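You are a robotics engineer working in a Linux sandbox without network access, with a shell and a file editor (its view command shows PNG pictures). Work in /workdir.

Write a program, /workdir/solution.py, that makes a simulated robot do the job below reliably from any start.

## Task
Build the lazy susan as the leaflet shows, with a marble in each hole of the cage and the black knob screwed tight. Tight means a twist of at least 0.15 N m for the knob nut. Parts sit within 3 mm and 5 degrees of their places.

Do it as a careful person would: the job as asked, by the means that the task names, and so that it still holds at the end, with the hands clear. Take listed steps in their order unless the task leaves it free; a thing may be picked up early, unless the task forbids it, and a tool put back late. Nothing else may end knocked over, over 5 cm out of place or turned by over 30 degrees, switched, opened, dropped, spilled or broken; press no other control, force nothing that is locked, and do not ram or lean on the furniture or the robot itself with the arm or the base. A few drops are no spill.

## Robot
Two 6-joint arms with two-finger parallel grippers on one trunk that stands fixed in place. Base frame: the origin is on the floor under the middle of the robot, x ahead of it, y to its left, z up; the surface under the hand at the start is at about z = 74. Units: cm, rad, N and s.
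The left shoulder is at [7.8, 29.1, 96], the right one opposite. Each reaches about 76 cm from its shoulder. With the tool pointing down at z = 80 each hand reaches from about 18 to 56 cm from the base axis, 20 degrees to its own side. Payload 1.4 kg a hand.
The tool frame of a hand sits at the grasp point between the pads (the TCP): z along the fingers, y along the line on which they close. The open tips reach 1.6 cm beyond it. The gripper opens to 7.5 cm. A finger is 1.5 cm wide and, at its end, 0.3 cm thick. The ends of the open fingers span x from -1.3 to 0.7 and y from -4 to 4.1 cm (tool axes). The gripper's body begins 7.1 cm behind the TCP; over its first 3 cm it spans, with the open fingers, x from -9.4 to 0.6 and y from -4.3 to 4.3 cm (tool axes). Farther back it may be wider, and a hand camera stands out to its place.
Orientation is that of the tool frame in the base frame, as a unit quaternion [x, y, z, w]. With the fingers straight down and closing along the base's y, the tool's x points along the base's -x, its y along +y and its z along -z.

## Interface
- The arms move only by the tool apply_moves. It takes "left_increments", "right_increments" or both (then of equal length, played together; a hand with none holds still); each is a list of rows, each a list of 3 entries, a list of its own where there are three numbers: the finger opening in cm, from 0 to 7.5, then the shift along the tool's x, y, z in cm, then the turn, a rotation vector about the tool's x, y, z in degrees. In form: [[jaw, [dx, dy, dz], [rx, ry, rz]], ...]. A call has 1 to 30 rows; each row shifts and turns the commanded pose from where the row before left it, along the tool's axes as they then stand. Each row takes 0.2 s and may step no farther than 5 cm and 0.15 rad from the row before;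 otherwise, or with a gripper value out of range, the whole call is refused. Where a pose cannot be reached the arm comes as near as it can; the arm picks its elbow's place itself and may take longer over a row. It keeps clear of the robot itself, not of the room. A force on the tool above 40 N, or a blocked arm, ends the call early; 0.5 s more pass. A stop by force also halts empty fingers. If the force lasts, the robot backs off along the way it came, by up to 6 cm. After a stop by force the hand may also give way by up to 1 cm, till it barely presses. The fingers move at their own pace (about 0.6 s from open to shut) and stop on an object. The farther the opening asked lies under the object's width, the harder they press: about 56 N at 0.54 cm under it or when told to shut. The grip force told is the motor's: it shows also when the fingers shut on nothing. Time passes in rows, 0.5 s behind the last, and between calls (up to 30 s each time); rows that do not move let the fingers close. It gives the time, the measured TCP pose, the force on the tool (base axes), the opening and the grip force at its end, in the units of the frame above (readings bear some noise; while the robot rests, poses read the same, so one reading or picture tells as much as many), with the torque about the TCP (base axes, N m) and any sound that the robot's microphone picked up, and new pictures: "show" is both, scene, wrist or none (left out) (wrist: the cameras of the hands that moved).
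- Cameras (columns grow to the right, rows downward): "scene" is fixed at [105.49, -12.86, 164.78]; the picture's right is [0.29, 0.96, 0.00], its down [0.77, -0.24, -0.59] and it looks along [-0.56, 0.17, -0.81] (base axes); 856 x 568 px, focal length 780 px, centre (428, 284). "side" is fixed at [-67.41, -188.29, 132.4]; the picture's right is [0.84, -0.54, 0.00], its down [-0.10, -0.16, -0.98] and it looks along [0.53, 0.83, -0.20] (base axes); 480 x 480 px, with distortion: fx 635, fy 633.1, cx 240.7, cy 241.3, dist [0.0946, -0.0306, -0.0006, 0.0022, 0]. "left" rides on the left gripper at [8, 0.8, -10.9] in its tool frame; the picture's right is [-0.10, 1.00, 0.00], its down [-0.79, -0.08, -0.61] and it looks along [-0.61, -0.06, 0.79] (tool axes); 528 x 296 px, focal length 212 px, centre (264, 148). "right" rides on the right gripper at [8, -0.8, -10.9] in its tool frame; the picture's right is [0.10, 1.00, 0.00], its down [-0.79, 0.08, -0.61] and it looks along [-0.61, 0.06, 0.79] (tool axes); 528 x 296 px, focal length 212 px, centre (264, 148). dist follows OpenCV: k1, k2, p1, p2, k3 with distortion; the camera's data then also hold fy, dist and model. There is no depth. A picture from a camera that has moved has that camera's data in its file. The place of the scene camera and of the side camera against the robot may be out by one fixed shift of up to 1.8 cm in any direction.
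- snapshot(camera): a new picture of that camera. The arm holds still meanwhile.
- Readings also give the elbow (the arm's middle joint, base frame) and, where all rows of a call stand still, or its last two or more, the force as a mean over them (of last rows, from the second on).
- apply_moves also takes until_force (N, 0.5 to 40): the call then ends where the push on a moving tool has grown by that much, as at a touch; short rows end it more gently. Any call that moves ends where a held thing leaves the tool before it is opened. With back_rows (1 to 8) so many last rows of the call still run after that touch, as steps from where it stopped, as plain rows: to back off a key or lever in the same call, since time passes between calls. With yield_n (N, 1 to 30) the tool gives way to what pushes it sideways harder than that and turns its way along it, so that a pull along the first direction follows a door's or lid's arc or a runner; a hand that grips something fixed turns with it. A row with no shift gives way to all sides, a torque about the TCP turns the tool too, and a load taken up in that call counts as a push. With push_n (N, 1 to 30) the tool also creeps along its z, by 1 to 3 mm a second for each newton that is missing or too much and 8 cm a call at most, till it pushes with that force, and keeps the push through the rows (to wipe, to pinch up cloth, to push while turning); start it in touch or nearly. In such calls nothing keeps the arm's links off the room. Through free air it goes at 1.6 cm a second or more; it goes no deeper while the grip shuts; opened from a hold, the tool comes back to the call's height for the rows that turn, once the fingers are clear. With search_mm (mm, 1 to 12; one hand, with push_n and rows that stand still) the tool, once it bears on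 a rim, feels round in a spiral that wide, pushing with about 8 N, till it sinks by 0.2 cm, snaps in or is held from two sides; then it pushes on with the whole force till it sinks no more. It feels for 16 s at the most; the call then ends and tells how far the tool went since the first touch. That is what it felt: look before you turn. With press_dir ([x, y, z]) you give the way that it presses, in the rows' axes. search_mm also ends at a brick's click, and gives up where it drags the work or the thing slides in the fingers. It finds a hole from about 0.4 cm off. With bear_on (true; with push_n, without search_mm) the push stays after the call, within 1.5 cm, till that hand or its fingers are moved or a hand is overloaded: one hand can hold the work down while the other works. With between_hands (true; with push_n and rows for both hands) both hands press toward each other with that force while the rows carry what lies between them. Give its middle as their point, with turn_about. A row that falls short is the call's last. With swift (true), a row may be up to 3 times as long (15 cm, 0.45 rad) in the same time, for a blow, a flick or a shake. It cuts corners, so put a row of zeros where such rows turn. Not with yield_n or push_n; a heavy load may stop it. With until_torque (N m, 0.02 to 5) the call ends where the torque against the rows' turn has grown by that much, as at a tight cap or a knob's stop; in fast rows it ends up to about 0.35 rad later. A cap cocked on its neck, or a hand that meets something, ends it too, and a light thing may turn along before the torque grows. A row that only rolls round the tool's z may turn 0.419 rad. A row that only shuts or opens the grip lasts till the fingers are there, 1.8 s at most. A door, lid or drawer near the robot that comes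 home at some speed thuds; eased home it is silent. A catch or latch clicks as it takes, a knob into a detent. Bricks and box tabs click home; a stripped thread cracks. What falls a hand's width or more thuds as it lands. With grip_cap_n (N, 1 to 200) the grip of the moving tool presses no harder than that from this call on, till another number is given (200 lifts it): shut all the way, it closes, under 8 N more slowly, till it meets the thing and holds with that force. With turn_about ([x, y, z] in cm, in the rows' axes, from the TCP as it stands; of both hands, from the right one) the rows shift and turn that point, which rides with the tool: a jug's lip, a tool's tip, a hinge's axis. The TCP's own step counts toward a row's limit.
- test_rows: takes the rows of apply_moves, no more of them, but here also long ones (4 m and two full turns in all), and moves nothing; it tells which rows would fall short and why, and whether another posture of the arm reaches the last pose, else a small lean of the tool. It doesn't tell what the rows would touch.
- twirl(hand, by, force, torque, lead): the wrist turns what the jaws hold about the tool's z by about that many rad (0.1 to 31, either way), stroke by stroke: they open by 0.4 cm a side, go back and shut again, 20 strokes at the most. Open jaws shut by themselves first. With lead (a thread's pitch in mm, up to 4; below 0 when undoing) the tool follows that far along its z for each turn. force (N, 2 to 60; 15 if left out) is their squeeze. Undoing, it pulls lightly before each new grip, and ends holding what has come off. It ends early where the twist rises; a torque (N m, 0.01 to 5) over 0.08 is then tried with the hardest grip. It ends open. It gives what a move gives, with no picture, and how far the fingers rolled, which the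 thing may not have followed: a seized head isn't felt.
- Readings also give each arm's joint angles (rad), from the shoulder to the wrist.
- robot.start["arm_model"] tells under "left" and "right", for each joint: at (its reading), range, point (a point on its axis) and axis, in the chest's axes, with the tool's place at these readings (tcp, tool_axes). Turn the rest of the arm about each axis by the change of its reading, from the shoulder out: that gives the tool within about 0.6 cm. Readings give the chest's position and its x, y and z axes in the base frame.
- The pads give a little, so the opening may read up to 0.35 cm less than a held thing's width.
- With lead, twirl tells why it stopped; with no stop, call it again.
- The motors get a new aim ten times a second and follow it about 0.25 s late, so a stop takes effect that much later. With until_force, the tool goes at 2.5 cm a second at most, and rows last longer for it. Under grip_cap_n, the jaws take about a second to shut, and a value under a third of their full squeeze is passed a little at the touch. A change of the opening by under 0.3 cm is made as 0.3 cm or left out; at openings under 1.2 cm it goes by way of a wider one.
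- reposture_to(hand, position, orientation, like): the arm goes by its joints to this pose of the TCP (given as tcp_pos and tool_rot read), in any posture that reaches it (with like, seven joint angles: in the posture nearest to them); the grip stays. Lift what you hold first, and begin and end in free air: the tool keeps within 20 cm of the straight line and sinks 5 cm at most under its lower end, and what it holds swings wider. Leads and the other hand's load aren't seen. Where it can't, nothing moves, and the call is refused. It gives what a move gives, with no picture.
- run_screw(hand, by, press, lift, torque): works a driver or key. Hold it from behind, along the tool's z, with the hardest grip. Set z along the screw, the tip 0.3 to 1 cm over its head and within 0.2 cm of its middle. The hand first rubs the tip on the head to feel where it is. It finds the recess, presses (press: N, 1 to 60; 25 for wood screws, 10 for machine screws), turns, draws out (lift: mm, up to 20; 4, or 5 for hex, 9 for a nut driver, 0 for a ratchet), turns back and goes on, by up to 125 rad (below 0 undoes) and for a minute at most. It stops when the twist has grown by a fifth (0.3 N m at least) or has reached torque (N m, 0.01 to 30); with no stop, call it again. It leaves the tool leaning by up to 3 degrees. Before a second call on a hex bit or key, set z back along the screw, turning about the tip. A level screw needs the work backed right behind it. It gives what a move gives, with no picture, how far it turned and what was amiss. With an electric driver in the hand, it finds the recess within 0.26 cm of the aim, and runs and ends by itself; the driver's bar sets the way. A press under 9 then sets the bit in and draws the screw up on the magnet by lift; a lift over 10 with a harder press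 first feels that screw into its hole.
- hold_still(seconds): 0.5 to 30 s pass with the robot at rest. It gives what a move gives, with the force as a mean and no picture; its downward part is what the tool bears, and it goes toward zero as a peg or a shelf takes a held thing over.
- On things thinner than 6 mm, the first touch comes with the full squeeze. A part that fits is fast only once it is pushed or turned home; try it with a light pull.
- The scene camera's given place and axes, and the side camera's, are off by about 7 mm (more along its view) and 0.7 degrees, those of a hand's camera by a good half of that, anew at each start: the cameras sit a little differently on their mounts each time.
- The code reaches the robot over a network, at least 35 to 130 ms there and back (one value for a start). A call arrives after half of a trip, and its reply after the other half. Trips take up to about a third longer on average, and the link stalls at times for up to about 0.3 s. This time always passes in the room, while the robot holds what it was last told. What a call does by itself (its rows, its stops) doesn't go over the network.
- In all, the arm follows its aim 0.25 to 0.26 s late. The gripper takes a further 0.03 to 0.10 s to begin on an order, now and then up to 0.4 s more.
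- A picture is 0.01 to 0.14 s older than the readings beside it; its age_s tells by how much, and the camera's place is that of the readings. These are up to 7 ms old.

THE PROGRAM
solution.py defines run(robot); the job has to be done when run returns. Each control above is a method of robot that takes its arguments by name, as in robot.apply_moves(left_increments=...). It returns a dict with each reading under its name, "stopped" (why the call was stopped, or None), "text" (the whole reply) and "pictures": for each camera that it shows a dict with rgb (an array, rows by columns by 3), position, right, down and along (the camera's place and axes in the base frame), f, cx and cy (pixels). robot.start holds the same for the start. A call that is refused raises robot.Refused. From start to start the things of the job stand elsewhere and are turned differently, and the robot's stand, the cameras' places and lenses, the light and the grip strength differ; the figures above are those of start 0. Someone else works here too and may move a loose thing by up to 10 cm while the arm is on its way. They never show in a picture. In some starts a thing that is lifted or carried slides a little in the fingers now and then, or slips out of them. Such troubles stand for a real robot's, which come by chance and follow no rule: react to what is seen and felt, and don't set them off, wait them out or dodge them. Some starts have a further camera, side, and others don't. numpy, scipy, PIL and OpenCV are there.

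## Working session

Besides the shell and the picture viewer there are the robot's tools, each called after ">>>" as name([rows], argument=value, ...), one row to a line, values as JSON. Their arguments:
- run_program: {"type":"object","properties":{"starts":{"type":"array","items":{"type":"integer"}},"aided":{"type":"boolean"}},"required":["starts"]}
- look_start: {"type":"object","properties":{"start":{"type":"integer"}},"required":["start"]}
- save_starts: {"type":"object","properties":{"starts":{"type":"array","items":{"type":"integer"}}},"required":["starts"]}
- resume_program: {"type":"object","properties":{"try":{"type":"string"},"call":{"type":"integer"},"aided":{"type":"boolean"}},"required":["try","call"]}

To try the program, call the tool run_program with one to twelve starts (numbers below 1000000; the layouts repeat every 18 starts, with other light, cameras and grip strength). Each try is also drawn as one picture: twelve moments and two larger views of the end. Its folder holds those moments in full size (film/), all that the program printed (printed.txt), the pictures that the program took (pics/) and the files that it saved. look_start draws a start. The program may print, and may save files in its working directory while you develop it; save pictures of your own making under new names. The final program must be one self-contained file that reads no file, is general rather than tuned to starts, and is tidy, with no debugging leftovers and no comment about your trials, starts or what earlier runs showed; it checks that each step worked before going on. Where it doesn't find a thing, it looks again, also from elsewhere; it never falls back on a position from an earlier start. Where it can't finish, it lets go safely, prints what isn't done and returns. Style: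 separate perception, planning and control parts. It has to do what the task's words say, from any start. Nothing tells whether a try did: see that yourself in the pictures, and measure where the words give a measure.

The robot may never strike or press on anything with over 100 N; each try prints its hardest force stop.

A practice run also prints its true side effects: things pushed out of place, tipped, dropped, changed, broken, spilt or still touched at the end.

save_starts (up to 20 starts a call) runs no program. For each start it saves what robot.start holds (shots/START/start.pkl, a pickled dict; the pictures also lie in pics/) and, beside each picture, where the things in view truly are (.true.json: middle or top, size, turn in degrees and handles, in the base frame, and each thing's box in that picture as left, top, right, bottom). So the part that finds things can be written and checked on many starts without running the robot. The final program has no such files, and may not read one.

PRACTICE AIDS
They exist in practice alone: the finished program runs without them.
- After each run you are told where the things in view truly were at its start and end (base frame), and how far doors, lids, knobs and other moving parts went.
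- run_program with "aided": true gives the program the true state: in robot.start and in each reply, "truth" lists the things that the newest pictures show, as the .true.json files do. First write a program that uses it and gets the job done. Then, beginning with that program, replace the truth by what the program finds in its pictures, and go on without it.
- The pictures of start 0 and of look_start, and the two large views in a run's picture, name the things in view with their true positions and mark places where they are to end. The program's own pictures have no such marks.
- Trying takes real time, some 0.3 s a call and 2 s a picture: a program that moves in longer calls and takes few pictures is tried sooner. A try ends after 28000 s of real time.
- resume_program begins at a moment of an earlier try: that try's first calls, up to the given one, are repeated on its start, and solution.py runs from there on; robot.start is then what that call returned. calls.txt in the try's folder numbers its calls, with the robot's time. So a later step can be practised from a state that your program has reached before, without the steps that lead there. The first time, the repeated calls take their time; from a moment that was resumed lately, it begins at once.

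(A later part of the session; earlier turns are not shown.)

```bash
cd /workdir; cat src/a_geometry.py src/b_parts.py
```

```text
"""Builds the lazy susan: base, bush, cage, six marbles, top, washer, knob nut.

Lengths are in cm and angles in rad. A pose is a 4 x 4 matrix in the base frame.
The sections are: geometry, part models, arm model, perception, planning, control, the job.
"""
from collections import namedtuple
from copy import copy
from itertools import islice

import cv2
import numpy as np
from scipy.spatial.transform import Rotation

# ---------------------------------------------------------------- geometry

DEG = np.pi / 180
ALONG_X, ALONG_Y, UP = np.eye(3)


def unit(v):
    return v / np.maximum(np.linalg.norm(v, axis=-1, keepdims=True), 1e-9)


def rotation(vector):
    return cv2.Rodrigues(np.asarray(vector, float))[0]


def rotation_vector(matrix):
    return Rotation.from_matrix(matrix).as_rotvec()


def make_pose(place=(0, 0, 0), axes=None):
    pose = np.eye(4)
    pose[:3, 3] = place
    if axes is not None:
        pose[:3, :3] = axes
    return pose


def upright(place, yaw=0.0):
    return make_pose(place, rotation(yaw * UP))


def inverse(pose):
    return make_pose(-pose[:3, :3].T @ pose[:3, 3], pose[:3, :3].T)


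def apply(pose, points):
    return np.asarray(points, float) @ pose[:3, :3].T + pose[:3, 3]


def moved(pose, shift, turn=(0, 0, 0)):
    """The pose shifted, and turned about its own origin, along the base's axes."""
    return make_pose(pose[:3, 3] + shift, rotation(turn) @ pose[:3, :3])


def raised(pose, height):
    return moved(pose, height * UP)


def difference(a, b):
    """The shift and turn that take pose b to pose a."""
    return np.r_[a[:3, 3] - b[:3, 3], rotation_vector(a[:3, :3] @ b[:3, :3].T)]


def lever(offset):
    """Maps a small shift and turn about a point to the same motion about a point `offset` away."""
    matrix = np.eye(6)
    matrix[:3, 3:] = np.cross(np.eye(3), offset).T
    return matrix


def spread(across, up, lean, spin):
    """Covariance of a pose from its standard deviations."""
    return np.diag(np.square([across, across, up, lean, lean, spin]))


def turned_covariance(covariance, axes):
    both = np.kron(np.eye(2), axes)
    return both @ covariance @ both.T


def lean_of(pose):
    """The angle between a pose's z axis and the vertical."""
    return np.arccos(np.clip(pose[2, 2], -1, 1))


def levelled(pose):
    """The pose turned the shortest way so that its z axis is vertical."""
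    return moved(pose, 0, unit(np.cross(pose[:3, 2], UP)) * lean_of(pose))


def tool_axes(yaw, tilt, roll=0.0):
    """Fingers that point down and `tilt` forward along the heading `yaw`; with no roll they close level."""
    return rotation(yaw * UP) @ rotation([0, -tilt, 0]) @ rotation(roll * UP) @ np.diag([-1.0, 1.0, -1.0])


def heading(vector):
    return np.arctan2(vector[1], vector[0])


def yaw_of(tool):
    return np.arctan2(-tool[0, 1], tool[1, 1])


def apart(a, b):
    """Level distance between two points."""
    return np.hypot(a[0] - b[0], a[1] - b[1])


# ---------------------------------------------------------------- part models

TABLE_Z = 74.0

# How the colour changes across an edge, outward from the part's axis (weights of log R, G, B).
ANY = (0.0, 0.0, 0.0)
BRIGHTER, DARKER = (0.4, 0.4, 0.2), (-0.4, -0.4, -0.2)
BLUER, REDDER = (-0.8, 0.0, 0.8), (0.8, 0.0, -0.8)
WHITER, WOODIER = (-0.5, 0.1, 0.8), (0.5, -0.1, -0.8)
WARMER = (0.9, 0.2, -0.3)

Solid = namedtuple("Solid", "inner outer low high")
# A ring's `near` tone holds on the half toward the eye; None stands for an edge too faint to use.
Ring = namedtuple("Ring", "radius z near far at", defaults=[(0, 0)])
Wall = namedtuple("Wall", "radius low high tone")
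Ball = namedtuple("Ball", "radius z tone at", defaults=[(0, 0)])
# The colour on a circle about the axis, as ranges of what View.colours measures; glare may wash out a shiny one.
Paint = namedtuple("Paint", "radius z blueness yellowness brightness shiny", defaults=[(-9, 9)] * 3 + [False])
# The point `height` up a part's axis goes `depth` beyond the TCP, and the tips stay above the height `floor`.
Grip = namedtuple("Grip", "height depth floor opening width force")
Outline = namedtuple("Outline", "points tangents outward tones groups")


def subset(outline, keep):
    return Outline(*(field[keep] for field in outline))


def placed(outline, pose):
    turn = pose[:3, :3].T
    return Outline(apply(pose, outline.points), outline.tangents @ turn, outline.outward @ turn, *outline[3:])


def hidden(points, eye, solids):
    """Which points the solids, all about the z axis, hide from the eye."""
    covered, ray = np.zeros(len(points), bool), eye - points
    climb = np.where(abs(ray[:, 2]) < 1e-6, 1e-6, ray[:, 2])
    nearest = -(points * ray)[:, :2].sum(1) / np.maximum((ray[:, :2] ** 2).sum(1), 1e-9)
    for solid in solids:
        ends = np.array([solid.low + 0.03 - points[:, 2], solid.high - 0.03 - points[:, 2]]) / climb
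        enter, leave = np.maximum(ends.min(0), 0), np.minimum(ends.max(0), 1)
        along = np.array([enter, leave, np.clip(nearest, enter, np.maximum(enter, leave))])
        radii = np.linalg.norm(points[:, :2] + along[..., None] * ray[:, :2], axis=-1)
        covered |= (leave > enter) & (radii[2] < solid.outer - 0.03) & (radii.max(0) > solid.inner + 0.03)
    return covered


def circle(first, second, radius, spacing):
    """Unit vectors outward from and along a circle, about `spacing` apart."""
    count = int(np.clip(2 * np.pi * radius / spacing, 10, 120))
    angles = (np.arange(count)[:, None] + 0.5) * 2 * np.pi / count
    return np.cos(angles) * first + np.sin(angles) * second, np.cos(angles) * second - np.sin(angles) * first


def trace(feature, eye, spacing):
    """Points, tangents, outward directions and tones of one feature as seen from the eye."""
    if isinstance(feature, Wall):
        toward, distance = unit(eye * [1, 1, 0]), max(np.hypot(*eye[:2]), 1.01 * feature.radius)
        ahead = feature.radius / distance
        length = (feature.high - feature.low) * distance / np.linalg.norm(eye)
        count = int(np.clip(length / spacing, 2, 30))
        sides = np.repeat([[-1.0], [1.0]], count, 0)
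        outward = ahead * toward + sides * np.sqrt(1 - ahead ** 2) * np.cross(UP, toward)
        heights = np.tile(np.linspace(feature.low, feature.high, count + 2)[1:-1], 2)
        points = feature.radius * outward + heights[:, None] * UP
        return points, np.tile(UP, (2 * count, 1)), outward, np.tile(feature.tone, (2 * count, 1))
    centre = np.r_[feature.at, feature.z]
    toward = unit(eye - centre)
    side = unit(np.cross(UP, toward + 1e-6))
    if isinstance(feature, Ball):
        outward, tangents = circle(side, np.cross(toward, side), feature.radius, spacing)
        ahead = feature.radius / np.linalg.norm(eye - centre)
        points = centre + feature.radius * (ahead * toward + np.sqrt(1 - ahead ** 2) * outward)
        return points, tangents, outward, np.tile(feature.tone, (len(points), 1))
    outward, tangents = circle(side, np.cross(UP, side), feature.radius, spacing)
    points = centre + feature.radius * outward
    near = (outward * (eye - points)).sum(1) > 0
    keep = np.where(near, feature.near is not None, feature.far is not None)
    tones = np.where(near[:, None], feature.near or ANY, feature.far or ANY)
    return points[keep], tangents[keep], outward[keep], tones[keep]


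class Shape:
    """A body of revolution about its z axis, with the origin under its foot.

    `facets` is how far it is from round, and `proof` the share of its edges that a picture has to bear out.
    """

    spins, tries, wobble = [0.0], 12, 0.5 * DEG

    def __init__(self, name, solids, features, paint=None, grip=None, silhouette=False, facets=0.0, proof=0.55):
        self.name, self.solids, self.features, self.paint, self.grip = name, solids, features, paint, grip
        self.silhouette, self.facets, self.proof = silhouette, facets, proof
        self.radius = max(solid.outer for solid in solids)
        self.height = max(solid.high for solid in solids)

    def outline(self, eye, spacing):
        """The edges that can be seen from the eye, in the shape's own frame."""
        traces = [trace(feature, eye, spacing) for feature in self.features]
        groups = np.repeat(np.arange(len(traces)), [len(t[0]) for t in traces])
        outline = Outline(*(np.concatenate(field) for field in zip(*traces)), groups)
        covered = hidden(outline.points, eye, self.solids)
        if self.silhouette:
            covered |= hidden(outline.points, 2 * outline.points - eye, self.solids)
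        return subset(outline, ~covered)

    def centred(self):
        """The shape with only those features that don't depend on its turn about the axis."""
        shape = copy(self)
        shape.features = [feature for feature in self.features if not any(getattr(feature, "at", ()))]
        return shape


class Toppled(Shape):
    """A part that lies on its side or stands on its head, with the origin under the point where it is gripped.

    `looks` is the shape that it shows as, `shine` higher up than it is. `tops` are the directions of the ends
    that may be its top, and `spins` its turns that look different.
    """

    MIDDLE, tries, wobble = 2.8, 4, 5 * DEG

    def __init__(self, part, looks, tops, spins, paint, shine=0.0):
        self.part, self.looks, self.tops, self.spins = part, looks, np.array(tops), spins
        lean = np.arccos(tops[0][2])
        middle = np.interp(lean, [np.pi / 2, np.pi], [part.radius, part.height - self.MIDDLE])
        self.stance = make_pose((middle + shine) * UP, rotation([0, lean, 0])) @ make_pose(-self.MIDDLE * UP)
        grip = part.grip._replace(height=middle, depth=0.2, floor=0.2, opening=5.5)
        super().__init__(part.name, [Solid(0, self.MIDDLE, 0, 2 * middle)], looks.features, paint, grip,
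                         silhouette=True, facets=looks.facets, proof=0.6)

    def outline(self, eye, spacing):
        return placed(self.looks.outline(apply(inverse(self.stance), eye), spacing), self.stance)


def lifted(items, rise):
    """Solids or features, set higher by `rise`."""
    return [item._replace(**{key: getattr(item, key) + rise for key in ("z", "low", "high") if key in item._fields})
            for item in items]


HOLES = [(6.2 * np.cos(k * np.pi / 3), 6.2 * np.sin(k * np.pi / 3)) for k in range(6)]
BOLT_TIP = 9.6

BASE = Shape("base", [Solid(0, 9.5, 0, 2.0), Solid(0, 0.4, 2.0, BOLT_TIP)],
             [Ring(5.0, 2.0, WHITER, WHITER), Ring(7.4, 2.0, WOODIER, WOODIER), Ring(9.5, 2.0, None, ANY),
              Ring(9.5, 0, BRIGHTER, None)],
             Paint(6.2, 2.0, (-1.25, 0.7)), Grip(6.0, 0.0, 2.0, 4.0, 0.75, 200))
BUSH = Shape("bush", [Solid(0.45, 1.0, 0, 5.5)],
             [Ring(0.45, 5.5, BRIGHTER, BRIGHTER), Ring(1.0, 5.5, WOODIER, WOODIER), Wall(1.0, 0, 5.5, ANY),
              Ring(1.0, 0, ANY, None)],
             Paint(0.72, 5.5, (-1.5, 0.7), brightness=(-1.5, 9)), Grip(4.2, 0.0, 0.0, 4.0, 1.9, 200), proof=0.62)
CAGE = Shape("cage", [Solid(1.04, 8.1, 0, 0.71), Solid(1.04, 1.9, 0.71, 2.0)],
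             [Ring(8.11, 0.71, DARKER, WOODIER), Ring(1.04, 2.0, BRIGHTER, BRIGHTER)]
             + [Ring(1.17, 0.71, BRIGHTER, BRIGHTER, hole) for hole in HOLES],
             Paint(4.2, 0.71, (-1.15, 0.7)), Grip(1.55, 1.0, 0.78, 6.0, 3.7, 200))
MARBLE = Shape("marble", [Solid(0, 0.7, 0.4, 1.8), Solid(0, 1.0, 0.8, 1.4)], [Ball(1.05, 1.1, REDDER)],
               Paint(0.55, 1.1, (0.3, 9)), Grip(1.1, 0.85, 0.2, 3.6, 2.1, 15))
TOP = Shape("top", [Solid(1.05, 11.1, 0, 1.2), Solid(10.7, 11.1, 1.2, 2.3), Solid(1.05, 2.19, 1.2, 2.97)],
            [Ring(11.15, 2.1, DARKER, None), Ring(11.36, 2.07, None, ANY), Ring(10.74, 2.3, None, BRIGHTER),
             Ring(10.43, 1.22, None, DARKER), Ring(2.2, 2.97, DARKER, None), Ring(2.2, 1.3, BRIGHTER, None),
             Ring(1.05, 3.2, BRIGHTER, BRIGHTER)],
            Paint(6.2, 1.2, (-3.0, -0.5)), Grip(2.3, 1.0, 1.3, 6.5, 4.3, 200))
WASHER = Shape("washer", [Solid(0.45, 1.6, 0, 0.9)],
               [Ring(1.585, 0.9, ANY, ANY), Ring(1.585, 0, BLUER, None), Ring(0.45, 0.9, BRIGHTER, BRIGHTER)],
               Paint(1.05, 0.9, yellowness=(0.7, 9), shiny=True), Grip(0.55, 1.25, 0.07, 5.0, 3.1, 200), proof=0.7)
KNOB = Shape("knob", [Solid(0, 1.14, 0, 2.0), Solid(0, 1.73, 2.0, 3.69), Solid(0, 1.4, 3.69, 4.1)],
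             [Ring(1.4, 4.1, None, ANY), Ring(1.73, 3.69, None, WARMER), Wall(1.73, 2.0, 3.69, WARMER),
              Ring(1.73, 2.0, WARMER, None), Wall(1.14, 0, 1.35, WARMER), Ring(1.14, 0, WARMER, None)],
             Paint(0.9, 2.3, (-1.15, 0.7), brightness=(-9, 0.2)), Grip(3.0, 0.6, 2.2, 5.5, 3.4, 25),
             silhouette=True, facets=0.04, proof=0.6)

# The flanks of a lying bush mirror what it lies on, so it shows as the grey band along its back.
LESS_GREY = (0.67, -0.03, -0.8)
BUSH_BAND = Shape("bush", [Solid(0, 0.72, 0, 5.5)],
                  [Wall(0.72, 0, 2.75, LESS_GREY), Wall(0.72, 2.75, 5.5, LESS_GREY)]
                  + [Ring(0.72, z, LESS_GREY, LESS_GREY) for z in (0, 5.5)], silhouette=True, facets=0.15)
KNOB_ALL_ROUND = Shape("knob", KNOB.solids,
                       [Ring(*ring, WARMER, WARMER) for ring in ((1.14, 0), (1.73, 2.0), (1.73, 3.69), (1.4, 4.1))]
                       + [Wall(1.14, 0, 1.35, WARMER), Wall(1.73, 2.0, 3.69, WARMER)], silhouette=True, facets=0.04)
SPINS = np.arange(0, 360, 15) * DEG
TOPPLED = {BUSH: [Toppled(BUSH, BUSH_BAND, [ALONG_X, -ALONG_X], SPINS[:12], Paint(0.3, 1.4, (-0.6, 0.7)), 0.3)],
           KNOB: [Toppled(KNOB, KNOB_ALL_ROUND, [ALONG_X], SPINS, KNOB.paint._replace(z=1.7)),
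                  Toppled(KNOB, KNOB_ALL_ROUND, [-UP], SPINS[:1], KNOB.paint._replace(z=1.3))]}

# How high each part's foot lies over the table when it sits in its place.
SEATS = {BUSH: 2.0, CAGE: 2.08, MARBLE: 2.0, TOP: 4.2, WASHER: 7.45, KNOB: 8.35}


def stances(part):
    """The shapes that a loose part may show as."""
    return [part, *TOPPLED.get(part, [])]


def assembly(parts, filled=()):
    """The base with these parts on it and marbles in these holes, with the edges that then show."""
    solids = BASE.solids + [solid for part in parts for solid in lifted(part.solids, SEATS[part])]
    if TOP in parts:
        features = lifted(TOP.features[:-1], SEATS[TOP])
        features += lifted(WASHER.features[:2], SEATS[WASHER]) if WASHER in parts else []
    elif CAGE in parts:
        empty = [feature for feature in CAGE.features[2:] if feature.at not in filled]
        marbles = [MARBLE.features[0]._replace(at=hole) for hole in filled]
        features = BASE.features[2:] + lifted(CAGE.features[:1] + empty, SEATS[CAGE]) + lifted(marbles, SEATS[MARBLE])
    else:
        features = BASE.features
    clear = 0.2 + max([7.5] + [SEATS[part] + part.height for part in parts])
    return Shape("stack", solids, features, grip=BASE.grip._replace(height=clear + 0.6, depth=1.0, floor=clear))


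# A finger's corners in the tool frame, with y counted outward from its pad.
FINGER = np.array([[-4.61, 0, -4.43], [-1.18, 0, 0.7], [-0.27, 0, 1.52], [0.46, 0, 1.58], [0.65, 0.24, 1.44],
                   [0.66, 0.5, -0.04], [0.69, 0.72, -1.35], [0.71, 1.83, -4.03], [0.7, 3.6, -6.0],
                   [-4.6, 3.6, -7.0], [-4.6, 0, -7.0], [0.7, 0, -7.0]])


class Fingers:
    """The outline of a hand's own two fingers in its camera, in the tool frame."""

    # Two corners, the direction away from the finger, and how many points lie between.
    EDGES = [(0, 1, (-1, 0, 0.6), 14), (1, 2, (-1, 0, 0.8), 3), (3, 4, (0, 0, 1), 3), (4, 5, (0, 1, 0), 8),
             (5, 6, (0, 1, 0), 8), (6, 7, (0, 1, 0), 10)]
    radius, height, facets, silhouette = 5.0, 0, 0, False

    def __init__(self, opening):
        self.corners = [(FINGER + [0, opening / 2, 0]) * [1, side, 1] for side in (-1, 1)]

    def outline(self, eye, spacing):
        rows = [(corners[a] + (k + 0.5) / count * (corners[b] - corners[a]), unit(corners[b] - corners[a]),
                 np.multiply(away, [1, side, 1]), BRIGHTER, 0)
                for side, corners in zip((-1, 1), self.corners)
                for a, b, away, count in self.EDGES for k in range(count)]
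        return Outline(*(np.array(field) for field in zip(*rows)))

    def hulls(self):
        """Sets of corners whose convex hulls cover the fingers, and one for the rack behind them."""
        fingers = [corners[piece] for corners in self.corners for piece in (np.r_[0:8], np.r_[0, 7:12])]
        return fingers, np.array([[x, y, -6.5] for x in (-9.4, 0.6) for y in (-4.8, 4.8)])
```

```bash
cd /workdir; cat src/c_arm.py src/d_perception.py
```

```text
# ---------------------------------------------------------------- arm model

JOINTS = [0, 1, 3, 4, 5, 6]
# A level thing on the table as a hand's camera saw it. Sightings with one `landmark` share its place.
Sighting = namedtuple("Sighting", "joints reading in_camera covariance landmark")


class ArmModel:
    """One arm's kinematics as its motors tell them, and the learnt errors of those readings."""

    # Joint offsets, give under the arm's weight, camera shift and turn, the foot's shift and turn.
    ERROR_SIGMA = np.r_[np.array([0.5, 1, 1, 3, 3, 3]) * DEG, np.array([0.15, 0.2, 0.5, 1]) * DEG,
                        [0.1] * 3, [0.3 * DEG] * 3, 0.2, 0.2, 0.4, 0.4 * DEG, 0.7 * DEG, 0.2 * DEG]
    LINK_MASSES = np.array([1.4, 1.0, 0.5, 0.9])
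    HAND_CORNERS = [[x, side * y, z] for side in (-1, 1)
                    for x, y, z in [(0, 4.5, 0), (1, 7, -7), (-7, 6, -8), (9.5, 0, -10.5)]]

    def __init__(self, start, side, mount):
        model = start["arm_model"][side]
        chest = make_pose(start["chest position"], np.array(start["chest axes"]).T)
        self.home = np.array(model["at"])[JOINTS]
        self.limits = np.array(model["range"])[JOINTS]
        self.points = apply(chest, np.array(model["point"])[JOINTS])
        self.axes = unit(np.array(model["axis"])[JOINTS] @ chest[:3, :3].T)
        axes = Rotation.from_matrix(np.array(model["tool_axes"]).T).as_matrix()
        self.tool = chest @ make_pose(model["tcp"], axes)
        self.foot = self.points[0]
        self.errors = np.zeros(len(self.ERROR_SIGMA))
        self.covariance = np.diag(self.ERROR_SIGMA ** 2)
        self.mount = mount
        self.sightings = []
        self.origin = np.zeros(3)

    def chain(self, joints):
        """The tool's pose, and each joint's axis and a point on it."""
        turn, shift, axes, points = np.eye(3), np.zeros(3), [], []
        for axis, point, angle in zip(self.axes, self.points, joints - self.home):
            axes.append(turn @ axis)
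            points.append(turn @ point + shift)
            turn = turn @ rotation(axis * angle)
            shift = points[-1] - turn @ point
        return make_pose(shift, turn) @ self.tool, np.array(axes), np.array(points)

    @staticmethod
    def jacobian(place, axes, points):
        return np.r_[np.cross(axes, place - points).T, axes.T]

    def solve(self, pose, guess=None):
        """Joint angles for a pose as read, or None where it is out of reach."""
        if guess is None:
            guess = self.home.copy()
            guess[1:] = 0.4, 1.5, 1.0, 1.57, 0
            swing = heading(pose[:3, 3] - self.foot) - heading(self.points[3] - self.foot)
            guess[0] += swing * self.axes[0, 2]
        joints, weight = guess.copy(), np.array([1, 1, 1, 20, 20, 20])
        for _ in range(30):
            tool, axes, points = self.chain(joints)
            miss = weight * difference(pose, tool)
            if np.linalg.norm(miss) < 2e-3:
                return joints
            slope = weight[:, None] * self.jacobian(tool[:3, 3], axes, points)
            step = np.linalg.solve(slope.T @ slope + 0.05 * np.eye(6), slope.T @ miss)
            joints = np.clip(joints + step / max(1, 2 * abs(step).max()), *self.limits.T)
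        return None

    def swing(self, joints, point, shift):
        """The tool's turn when the three big joints alone shift a point that rides on it."""
        _, axes, points = self.chain(joints)
        slope = self.jacobian(point, axes[:3], points[:3])
        return slope[3:] @ np.linalg.solve(slope[:3], shift)

    def weight_moments(self, joints):
        """Roughly the moments (N m) that the arm's weight puts on its joints."""
        tool, axes, points = self.chain(joints)
        centres = [points[1:3].mean(0), points[2:4].mean(0), points[4], points[5] + 4 * tool[:3, 2]]
        moments = np.zeros(6)
        for joint, first in zip((1, 2, 3, 4), (0, 1, 2, 3)):
            arm = self.LINK_MASSES[first:] @ (centres[first:] - points[joint])
            moments[joint] = axes[joint] @ np.cross(arm, -0.098 * UP)
        return moments

    def correct(self, joints, tool):
        """The camera's true pose for a tool pose as read, and its derivatives by the errors."""
        e, moments = self.errors, self.weight_moments(joints)
        bent, axes, points = self.chain(joints + e[:6] + np.r_[0, e[6:10], 0] * moments)
        foot = moved(make_pose(self.foot), e[16:19] + self.origin, e[19:22]) @ make_pose(-self.foot)
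        flange = foot @ bent @ inverse(self.chain(joints)[0]) @ tool
        camera = flange @ moved(self.mount, e[10:13], e[13:16])
        by_joint = self.jacobian(camera[:3, 3], axes, points)
        slope = np.c_[by_joint, (by_joint * moments)[:, 1:5], np.kron(np.eye(2), flange[:3, :3]),
                      lever(camera[:3, 3] - self.foot)]
        return camera, slope

    def true_tool(self, joints, tool):
        return self.correct(joints, tool)[0] @ inverse(self.mount)

    def as_read(self, pose, guess=None):
        """The reading and the joint angles at which the fingers truly have this pose."""
        tool, joints = pose, guess
        if joints is None:
            joints = self.solve(moved(pose, 6 * unit(self.foot - pose[:3, 3])))
        for _ in range(3):
            if joints is None:
                break
            read = self.chain(joints)[0]
            tool = read @ inverse(self.true_tool(joints, read)) @ pose
            joints = self.solve(tool, joints)
        return tool, joints

    def reaches(self, pose, margin=2.0):
        """Whether the arm gets to this pose with a margin to stretch farther and to turn every joint."""
        joints = self.as_read(moved(pose, margin * self.outward(pose[:3, 3])))[1]
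        return joints is not None and (abs(joints[:, None] - self.limits) > 0.05).all()

    def clears_body(self, pose):
        """Whether the hand keeps off the arm's own column and off the beam that carries both arms."""
        corners = apply(pose, self.HAND_CORNERS) - self.foot
        by_beam, by_column = corners[corners[:, 2] < -5.4], corners[corners[:, 2] < 15]
        return (by_beam[:, 0] > 11).all() and (np.hypot(*by_column.T[:2]) > 7.5).all()

    def outward(self, point):
        return unit((point - self.foot) * [1, 1, 0])

    def bearing(self, point):
        return heading(point - self.foot)

    def learn(self, sighting):
        """Fits the errors so that all sightings so far show their landmarks level, on the table and in one place."""
        self.sightings.append(sighting)
        landmarks = sorted({s.landmark for s in self.sightings})
        count = len(self.errors)
        known = np.diag(np.r_[self.ERROR_SIGMA ** -2, np.full(2 * len(landmarks), 1e-8)])
        for _ in range(3):
            equations = [self.equations(s, np.equal(landmarks, s.landmark)) for s in self.sightings]
            slopes, misses = (np.array(field) for field in zip(*equations))
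            pull, trust = -known[:, :count] @ self.errors, np.ones(len(misses))
            for _ in range(4):
                normal = known + np.einsum("k,kia,kib->ab", trust, slopes, slopes)
                step = np.linalg.solve(normal, pull + np.einsum("k,kia,ki->a", trust, slopes, misses))
                trust = 1 / (1 + ((misses - slopes @ step) ** 2).sum(1) / 15)
            self.errors = self.errors + step[:count]
        self.covariance = np.linalg.inv(normal)[:count, :count]

    def equations(self, sighting, landmark):
        """A sighting's five whitened equations in the errors and the landmarks' places."""
        camera, slope = self.correct(sighting.joints, sighting.reading)
        seen = camera @ sighting.in_camera
        outward = lever(seen[:3, 3] - camera[:3, 3])
        noise = (sighting.covariance + outward @ spread(0.08, 0.08, 0.15 * DEG, 0.15 * DEG) @ outward.T)[:5, :5]
        whiten = np.linalg.inv(np.linalg.cholesky(noise))
        miss = np.r_[TABLE_Z * UP - seen[:3, 3], np.cross(seen[:3, 2], UP)[:2]]
        return whiten @ np.c_[(outward @ slope)[:5], -np.kron(landmark, np.eye(5, 2))], whiten @ miss


# ---------------------------------------------------------------- perception

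GAMMA = 2.2
# Where something is believed to be; `support` is the share of its edges in view that a picture bore out.
Thing = namedtuple("Thing", "shape pose covariance support", defaults=[0.0])


class View:
    """A hand camera's picture, its pose with the covariance `doubt`, and the fingers that hide part of it."""

    def __init__(self, picture, camera, doubt, tool=None, opening=0.0):
        self.light = cv2.GaussianBlur((picture["rgb"].astype("f4") / 255) ** GAMMA, (0, 0), 0.6)
        self.camera, self.eye, self.doubt, self.tool, self.opening = camera, camera[:3, 3], doubt, tool, opening
        self.focal, self.centre = picture["f"], np.array([picture["cx"], picture["cy"]]) - 0.5
        self.size = np.array(self.light.shape[1::-1])
        self.gradients = {}
        self.fingers, self.rack = np.zeros((2, *self.light.shape[:2]), np.uint8)
        if tool is not None:
            fingers, rack = Fingers(opening).hulls()
            for mask, corners in [(self.fingers, piece) for piece in fingers] + [(self.rack, rack)]:
                hull = cv2.convexHull(np.int32(np.round(self.project(apply(tool, corners)))))
                cv2.fillPoly(mask, [hull], 1)
                cv2.polylines(mask, [hull], True, 1, 7)
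        self.brightness = np.median(self.light.mean(2)[(self.fingers | self.rack) == 0])

    def project(self, points):
        local = (points - self.eye) @ self.camera[:3, :3]
        return self.focal * local[..., :2] / np.maximum(local[..., 2:], 0.5) + self.centre

    def pixel_size(self, point):
        return max((point - self.eye) @ self.camera[:3, 2], 5.0) / self.focal

    def doubt_at(self, point):
        """The covariance that the camera's own uncertain pose lends to a thing at this point."""
        outward = lever(point - self.eye)
        return outward @ self.doubt @ outward.T

    def cells(self, pixels):
        column, row = np.moveaxis(np.clip(np.round(pixels), 0, self.size - 1).astype(int), -1, 0)
        return row, column

    def shows(self, points, dark=False):
        """Which points lie in the picture and clear of the hand; a dark thing is lost against the fingers."""
        pixels = self.project(points)
        cells = self.cells(pixels)
        free = self.fingers[cells] == 0
        if self.tool is not None and not dark:
            free |= abs((points - self.tool[:3, 3]) @ self.tool[:3, 1]) < self.opening / 2 - 0.25
        return free & (self.rack[cells] == 0) & ((pixels >= 3) & (pixels < self.size - 3)).all(-1)

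    def hides(self, points, things, margin):
        """Which points lie behind any of these things."""
        covered = np.zeros(len(points), bool)
        for thing in things:
            back = inverse(thing.pose)
            grown = [Solid(0, s.outer + margin, s.low - margin / 2, s.high + margin / 2) for s in thing.shape.solids]
            covered |= hidden(apply(back, points), apply(back, self.eye), grown)
        return covered

    def edges(self, shape, pose, spacing, blockers):
        """A shape's outline in the base frame, with its pixels and their normals."""
        size = self.pixel_size(pose[:3, 3])
        outline = placed(shape.outline(apply(inverse(pose), self.eye), spacing * size), pose)
        outline = subset(outline, ~self.hides(outline.points, blockers, 2 * size))
        pixels = self.project(outline.points)
        normals = unit(self.project(outline.points + 0.01 * outline.tangents) - pixels)[:, ::-1] * [1, -1]
        away = self.project(outline.points + 0.01 * outline.outward) - pixels
        return outline, pixels, normals * np.where((away * normals).sum(1) < 0, -1, 1)[:, None]

    def gradient(self, blur):
        """Steps of log colour along the columns and the rows."""
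        if blur not in self.gradients:
            smooth = cv2.GaussianBlur(np.log(self.light + 0.01), (0, 0), blur) * (blur + 0.7)
            self.gradients[blur] = np.stack([cv2.Sobel(smooth, -1, 1, 0), cv2.Sobel(smooth, -1, 0, 1)], 2) / 4
        return self.gradients[blur]

    def find_edges(self, pixels, normals, tones, reach):
        """For each pixel, the offset along its normal of the likeliest edge, and that edge's contrast."""
        offsets = np.arange(-reach - 1, reach + 1.01, 0.5)
        line = pixels[:, None] + offsets[:, None] * normals[:, None]
        beside = normals[:, None, ::-1] * [1, -1]
        profile = sum(cv2.remap(self.light, (line + k * beside).astype("f4"), None, cv2.INTER_CUBIC,
                                borderMode=cv2.BORDER_REPLICATE) for k in (-1, 0, 1)) / 3
        steps = (profile[:, 2:] - profile[:, :-2]) / (abs(profile.mean(1, keepdims=True)) + 0.01)
        response = np.where(tones.any(1)[:, None], (steps * tones[:, None]).sum(-1),
                            0.55 * np.linalg.norm(steps, axis=-1))
        before, middle, after = response[:, :-2], response[:, 1:-1], response[:, 2:]
        offsets = offsets[2:-2]
        liking = np.sqrt(np.maximum(middle, 0)) * np.exp(-0.5 * (offsets / reach) ** 2)
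        liking *= (middle >= before) & (middle > after)
        best = np.arange(len(pixels)), liking.argmax(1)
        bend = np.minimum(before[best] - 2 * middle[best] + after[best], -1e-6)
        between = np.clip(0.25 * (before[best] - after[best]) / bend, -0.5, 0.5)
        return offsets[best[1]] + between, np.where(liking[best] > 0, middle[best], 0)

    def colours(self, points):
        """The logs of blueness, yellowness and brightness (against the whole picture's) at these points."""
        red, green, blue = np.moveaxis(self.light[self.cells(self.project(points))] + 0.004, -1, 0)
        return np.log([blue / red, green ** 2 / (red * blue), (red + green + blue) / (3 * self.brightness)])

    def clutter(self, points, sharp_only=False):
        """How strong an edge shows at each point (0 to 1); unseen points count as doubtful."""
        cells = self.cells(self.project(points))
        fine, coarse = (np.sqrt((self.gradient(blur)[cells] ** 2).sum((-1, -2)) / 3) for blur in (1.0, 3.0))
        strength = 1.6 * fine - 0.8 * coarse if sharp_only else fine
        return np.where(self.shows(points, dark=True), np.clip((strength - 0.12) / 0.2, 0, 1), 0.1)


def painted(view, shape, pose, shifts=np.zeros((1, 3))):
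    """Whether the picture has the shape's colour at each of these shifts of a pose."""
    paint = shape.paint
    points = apply(pose, paint.radius * circle(ALONG_X, ALONG_Y, 1, 0.5)[0] + paint.z * UP) + shifts[:, None]
    shown = view.shows(points)
    colours = view.colours(points)
    right = np.all([(low < value) & (value < high) for value, (low, high) in zip(colours, paint[2:5])], 0)
    right |= paint.shiny & (colours[2] > 0.25)
    return (right & shown).sum(1) > 0.6 * shown.sum(1)


def match(view, shape, pose, shifts, blur, blockers=()):
    """How well the picture shows the shape at each of these small shifts of a pose (-1 to 1)."""
    outline, _, normals = view.edges(shape, pose, 2 * blur + 1, blockers)
    if len(normals) < 6:
        return np.zeros(len(shifts))
    signed, members = outline.tones.any(1), np.bincount(outline.groups)
    tones = np.where(signed[:, None], outline.tones, BRIGHTER)
    scores = []
    for chunk in np.array_split(shifts, len(shifts) // 2000 + 1):
        points = outline.points + chunk[:, None]
        steps = np.einsum("knac,nc->kna", view.gradient(blur)[view.cells(view.project(points))], tones)
        across, along = (steps * normals).sum(-1), (steps * normals[:, ::-1] * [1, -1]).sum(-1)
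        strength = np.where(signed, across, abs(across)) - abs(along)
        weights = view.shows(points, shape.silhouette) / np.sqrt(members[outline.groups])
        whole = np.maximum(weights.sum(1), 0.55 * np.sqrt(members).sum())
        scores.append((weights * strength / (abs(strength) + 0.12)).sum(1) / whole)
    return np.concatenate(scores)


def grid(*spans):
    """All sums of steps along the given (direction, reach, step) spans."""
    shifts = np.zeros((1, 3))
    for direction, reach, step in spans:
        count = np.round(reach / step)
        line = np.arange(-count, count + 1)[:, None] * step * np.asarray(direction)
        shifts = (shifts[:, None] + line).reshape(-1, 3)
    return shifts


def refine(view, shape, pose, prior, covariance, blockers=(), reaches=(3, 2, 1.5, 1.5)):
    """Pulls a pose onto the picture's edges, weighed against a prior pose with this covariance."""
    known, slack = np.linalg.inv(covariance), shape.facets / view.pixel_size(pose[:3, 3])
    for reach in np.add(reaches, slack):
        outline, pixels, normals = view.edges(shape, pose, 2.5, blockers)
        shown = view.shows(outline.points, shape.silhouette)
        outline, pixels, normals = subset(outline, shown), pixels[shown], normals[shown]
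        if len(pixels) < 8:
            return Thing(shape, prior, covariance)
        misses, contrasts = view.find_edges(pixels, normals, outline.tones, reach)
        local = (outline.points - view.eye) @ view.camera[:3, :3]
        by_point = np.c_[normals, -(normals * local[:, :2]).sum(1) / local[:, 2]] @ view.camera[:3, :3].T
        by_point *= view.focal / local[:, 2:]
        # Each feature's edge may also lie a little inward or outward as a whole.
        members = np.eye(outline.groups.max() + 1)[outline.groups]
        slope = np.c_[by_point, np.cross(outline.points - pose[:3, 3], by_point), members]
        held = np.eye(slope.shape[1]) / 0.2 ** 2
        held[:6, :6] = known
        pull = np.r_[known @ difference(prior, pose), np.zeros(members.shape[1])]
        trust, left = contrasts ** 2 / (contrasts ** 2 + 0.08 ** 2) / (0.4 + slack) ** 2, misses
        for width in (reach, 0.5 * reach, 0.3 * reach + 0.5 * slack):
            weighted = slope.T * trust / (1 + (left / width) ** 2)
            normal = weighted @ slope + held
            step = np.linalg.solve(normal, weighted @ misses + pull)
            left = misses - slope @ step
        pose = moved(pose, step[:3], step[3:6])
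    shares = 1 / np.sqrt(members.sum(0))[outline.groups]
    support = np.average((abs(left) < 0.8 + slack) * np.minimum(contrasts / 0.08, 1), weights=shares)
    return Thing(shape, pose, np.linalg.inv(normal)[:6, :6], support)


def locate(view, shape, prior, covariance, blockers=()):
    """Looks for a shape wherever the prior's covariance lets it be, and fits it there."""
    middle = apply(prior, [0, 0, shape.height / 2])
    size, sight = view.pixel_size(middle), unit(middle - view.eye)
    variances, directions = np.linalg.eigh(covariance[:3, :3])
    spans, blur = [], 1.0 if shape.radius < 15 * size or variances[2] < (4 * size) ** 2 else 2.0
    for sigma, direction in zip(np.sqrt(variances), directions.T):
        in_picture = np.linalg.norm(np.cross(direction, sight)) + shape.radius / (size * view.focal)
        spans.append((direction, 3 * sigma, max(1.5 * blur * size / min(in_picture, 1.0), sigma / 6)))
    shifts = grid(*spans)
    distances = np.einsum("ka,ab,kb->k", shifts, np.linalg.inv(covariance[:3, :3]), shifts)
    shifts, distances = shifts[distances < 10], distances[distances < 10]
    scores = match(view, shape, prior, shifts, blur, blockers) - 0.005 * distances
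    start = moved(prior, shifts[scores.argmax()])
    return refine(view, shape, start, prior, covariance, blockers, (2 + 1.5 * blur, 3, 2, 1.5, 1.5))


def recognise(view, thing, blockers=()):
    """The thing where the picture shows it, near where it was believed to be; None if it isn't there.

    Its colour has to be right too, unless it is large in the picture and nearly all its edges fit.
    """
    shape, pose = thing.shape, thing.pose
    covariance = thing.covariance + view.doubt_at(pose[:3, 3])
    round_shape = shape.centred()
    if len(round_shape.features) < len(shape.features) and covariance[5, 5] > (3 * DEG) ** 2:
        rough = locate(view, round_shape, pose, covariance, blockers).pose
        spins = [upright(0, angle) for angle in np.arange(-30, 30, 2) * DEG]
        spin = max(spins, key=lambda s: match(view, shape, rough @ s, np.zeros((1, 3)), 1.0, blockers)[0])
        fit = refine(view, shape, rough @ spin, pose @ spin, covariance, blockers)
    else:
        fit = locate(view, shape, pose, covariance, blockers)
    if fit.support > 0.92 and shape.radius > 12 * view.pixel_size(fit.pose[:3, 3]):
        return fit
    return fit if fit.support > shape.proof and (not shape.paint or painted(view, shape, fit.pose)[0]) else None


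def scan(view, shape, place, reach, rise=0.5, blockers=()):
    """Things of this shape within `reach` of a place and about `rise` of its height, likeliest first."""
    cell, round_shape, hits = 6.0, shape.centred(), []
    for centre in place + grid((ALONG_X, reach, cell), (ALONG_Y, reach, cell)):
        pixel, size = view.project(centre), view.pixel_size(centre)
        drop = view.eye[2] - centre[2]
        if (pixel < -20).any() or (pixel > view.size + 20).any() or apart(centre, view.eye) > 2.2 * drop:
            continue
        blur = 1.0 if shape.radius < 15 * size else 2.0
        step, depth = 1.5 * blur * size, rise + np.sqrt(view.doubt_at(centre)[2, 2])
        sight = (view.eye - centre) / drop
        shifts = grid((ALONG_X, cell / 2, step), (ALONG_Y, cell / 2, step), (sight, depth, step * drop / shape.radius))
        if shape.paint:
            shifts = shifts[painted(view, shape, upright(centre), shifts)]
        for spin in shape.spins if len(shifts) else ():
            scores = match(view, round_shape, upright(centre, spin), shifts, blur, blockers)
            hits += [(scores[k], centre + shifts[k], spin) for k in np.flatnonzero(scores > 0.2)]
    tried, found = {spin: [] for spin in shape.spins}, []
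    for _, spot, spin in sorted(hits, key=lambda hit: -hit[0]):
        if len(tried[spin]) < shape.tries and all(apart(spot, other) > 1.6 * shape.radius for other in tried[spin]):
            tried[spin].append(spot)
            guess = Thing(shape, upright(spot, spin), spread(0.3, rise, shape.wobble, 30 * DEG))
            found.append(recognise(view, guess, blockers))
    return sorted(filter(None, found), key=lambda thing: -thing.support)


def find_again(view, thing, reach=12.0, blockers=(), wanted=lambda thing: True):
    """The thing where it was believed to be, or else the nearest like it within reach; None if there is none."""
    found = recognise(view, thing, blockers)
    if found and wanted(found):
        return found
    others = filter(wanted, scan(view, thing.shape, thing.pose[:3, 3], reach, blockers=blockers))
    return min(others, key=lambda other: apart(other.pose[:3, 3], thing.pose[:3, 3]) - 50 * other.support, default=None)


def tracked(view, before, found, blockers):
    """A thing as found anew, unless it fits as well right by the place where the same camera saw it before."""
    covariance = spread(0.15, 0.01, 0.05 * DEG, 2 * DEG)
    close_by = refine(view, before.shape, before.pose, before.pose, covariance, blockers, (2, 1.5, 1.5))
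    if found and found.support > close_by.support + 0.05:
        return found
    return close_by if close_by.support > before.shape.proof else before


def agreed(views, thing):
    """A thing where the sight lines to its fits in several views meet, with the mean of their support."""
    shape, covariance = thing.shape, spread(0.4, 0.5, thing.shape.wobble, 8 * DEG)
    fits = [locate(view, shape, thing.pose, covariance) for view in views]
    middles = np.array([apply(fit.pose, shape.grip.height * UP) for fit in fits])
    sights = unit(middles - [view.eye for view in views])
    weights = [(fit.support + 0.01) ** 4 * (np.eye(3) - 0.98 * np.outer(s, s)) for fit, s in zip(fits, sights)]
    middle = np.linalg.solve(sum(weights), np.einsum("kab,kb->a", weights, middles))
    best = np.argmax([fit.support for fit in fits])
    return Thing(shape, moved(fits[best].pose, middle - middles[best]), spread(0.25, 0.25, shape.wobble, 5 * DEG),
                 np.mean([fit.support for fit in fits]))


def stands_out(views, thing):
    """Whether a lying bush's grey stops at its ends, unlike the shade along a tray's wall; other things pass."""
    if thing.shape not in TOPPLED[BUSH]:
        return True
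    band = apply(thing.pose, grid((ALONG_X, 2.2, 0.2), (ALONG_Y, 0.3, 0.3)) + 1.35 * UP)
    beyond = apply(thing.pose, [[side * x, 0, 0.8] for side in (-1, 1) for x in (3.5, 3.8, 4.1)])
    return np.mean([np.median(view.colours(band)[0]) - view.colours(beyond)[0].mean() for view in views]) > 0.45


def find_stance(views, part, place):
    """The part near a place, standing or toppled as the views best agree on; None if they don't show it."""
    sightings = [thing for view in views for shape in stances(part) for thing in scan(view, shape, place, 3, 0.8)[:4]]
    things = [agreed(views, sighting) for sighting in sightings]
    likely = [thing for thing in things if thing.support > 0.6 and stands_out(views, thing)]
    return max(likely, key=lambda thing: thing.support + 0.06 * (thing.shape is part), default=None)


def on_table(pose):
    """The level pose on the table right under this one."""
    return upright(np.r_[pose[:2, 3], TABLE_Z], heading(pose[:3, 0]))


def at_rest(thing, across=0.2):
    """What to expect of a thing that was just seen, given that it stands level."""
    up = np.sqrt(thing.covariance[2, 2] + 0.1 ** 2)
    return thing._replace(pose=levelled(thing.pose), covariance=spread(across, up, 0.3 * DEG, 5 * DEG))


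def leaning(thing):
    """What to expect of a thing that was just seen on a post, where it may have stuck askew."""
    return thing._replace(covariance=spread(0.2, 0.2, 2 * DEG, 5 * DEG))


def measure_mount(picture, opening, mount):
    """How far the camera sits from its given mount, by where it shows the fingers, and the support for that."""
    outward = lever(-mount[:3, 3])
    covariance = turned_covariance(spread(0.4, 0.8, 0.3 * DEG, 0.3 * DEG), mount[:3, :3])
    fit = locate(View(picture, mount, None), Fingers(opening), np.eye(4), outward @ covariance @ outward.T)
    return difference(inverse(fit.pose) @ mount, mount), fit.support


def measure_load(view, load):
    """Where a held part lies now, in the tool frame; None if it doesn't show between the fingers."""
    pads = make_pose([0, 0, 0.8])
    ahead, pivot = (0.1, 0.1) if load.shape is MARBLE else (0.3, 2.5)

    def fit_near(swing, slack):
        pose = moved(pads, 0, swing * DEG * ALONG_Y) @ inverse(pads) @ load.pose
        outward = lever((pose - pads)[:3, 3])
        in_grip = np.diag(np.square([ahead * slack, 0.05, 0.3 * slack, 0.7 * DEG, pivot * slack * DEG, 0.7 * DEG]))
        covariance = turned_covariance(outward @ in_grip @ outward.T, view.tool[:3, :3])
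        return locate(view, load.shape, view.tool @ pose, covariance)

    # A fit that supposes more sliding, or a wide part swung between the pads, has to be the better borne out.
    guesses = [(0, 0.3, 0.0), (0, 1, 0.08)] + [(0, 3, 0.16)] * (load.shape is not MARBLE)
    guesses += [(swing, 1, 0.16) for swing in (-18, -12, -6, 6, 12, 18) if load.shape.radius > 2]
    fits = [(fit_near(swing, slack), handicap) for swing, slack, handicap in guesses]
    fit = max(fits, key=lambda pair: pair[0].support - pair[1])[0]
    return fit._replace(pose=inverse(view.tool) @ fit.pose) if fit.support > 0.45 else None


def filled_holes(view, stack, before):
    """The cage's holes that hold a marble; one that the picture doesn't show stays as it was before."""
    filled = []
    for hole in HOLES:
        seat = stack.pose @ make_pose([*hole, SEATS[MARBLE]])
        points = apply(seat, MARBLE.paint.radius * circle(ALONG_X, ALONG_Y, 1, 0.5)[0] + MARBLE.paint.z * UP)
        shown = view.shows(points, dark=True) & ~view.hides(points, [stack._replace(shape=assembly([BUSH]))], 0.3)
        blue = view.colours(points)[0] > MARBLE.paint.blueness[0]
        if blue[shown].mean() > 0.6 if shown.mean() > 0.4 else hole in before:
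            filled.append(hole)
    return filled
```

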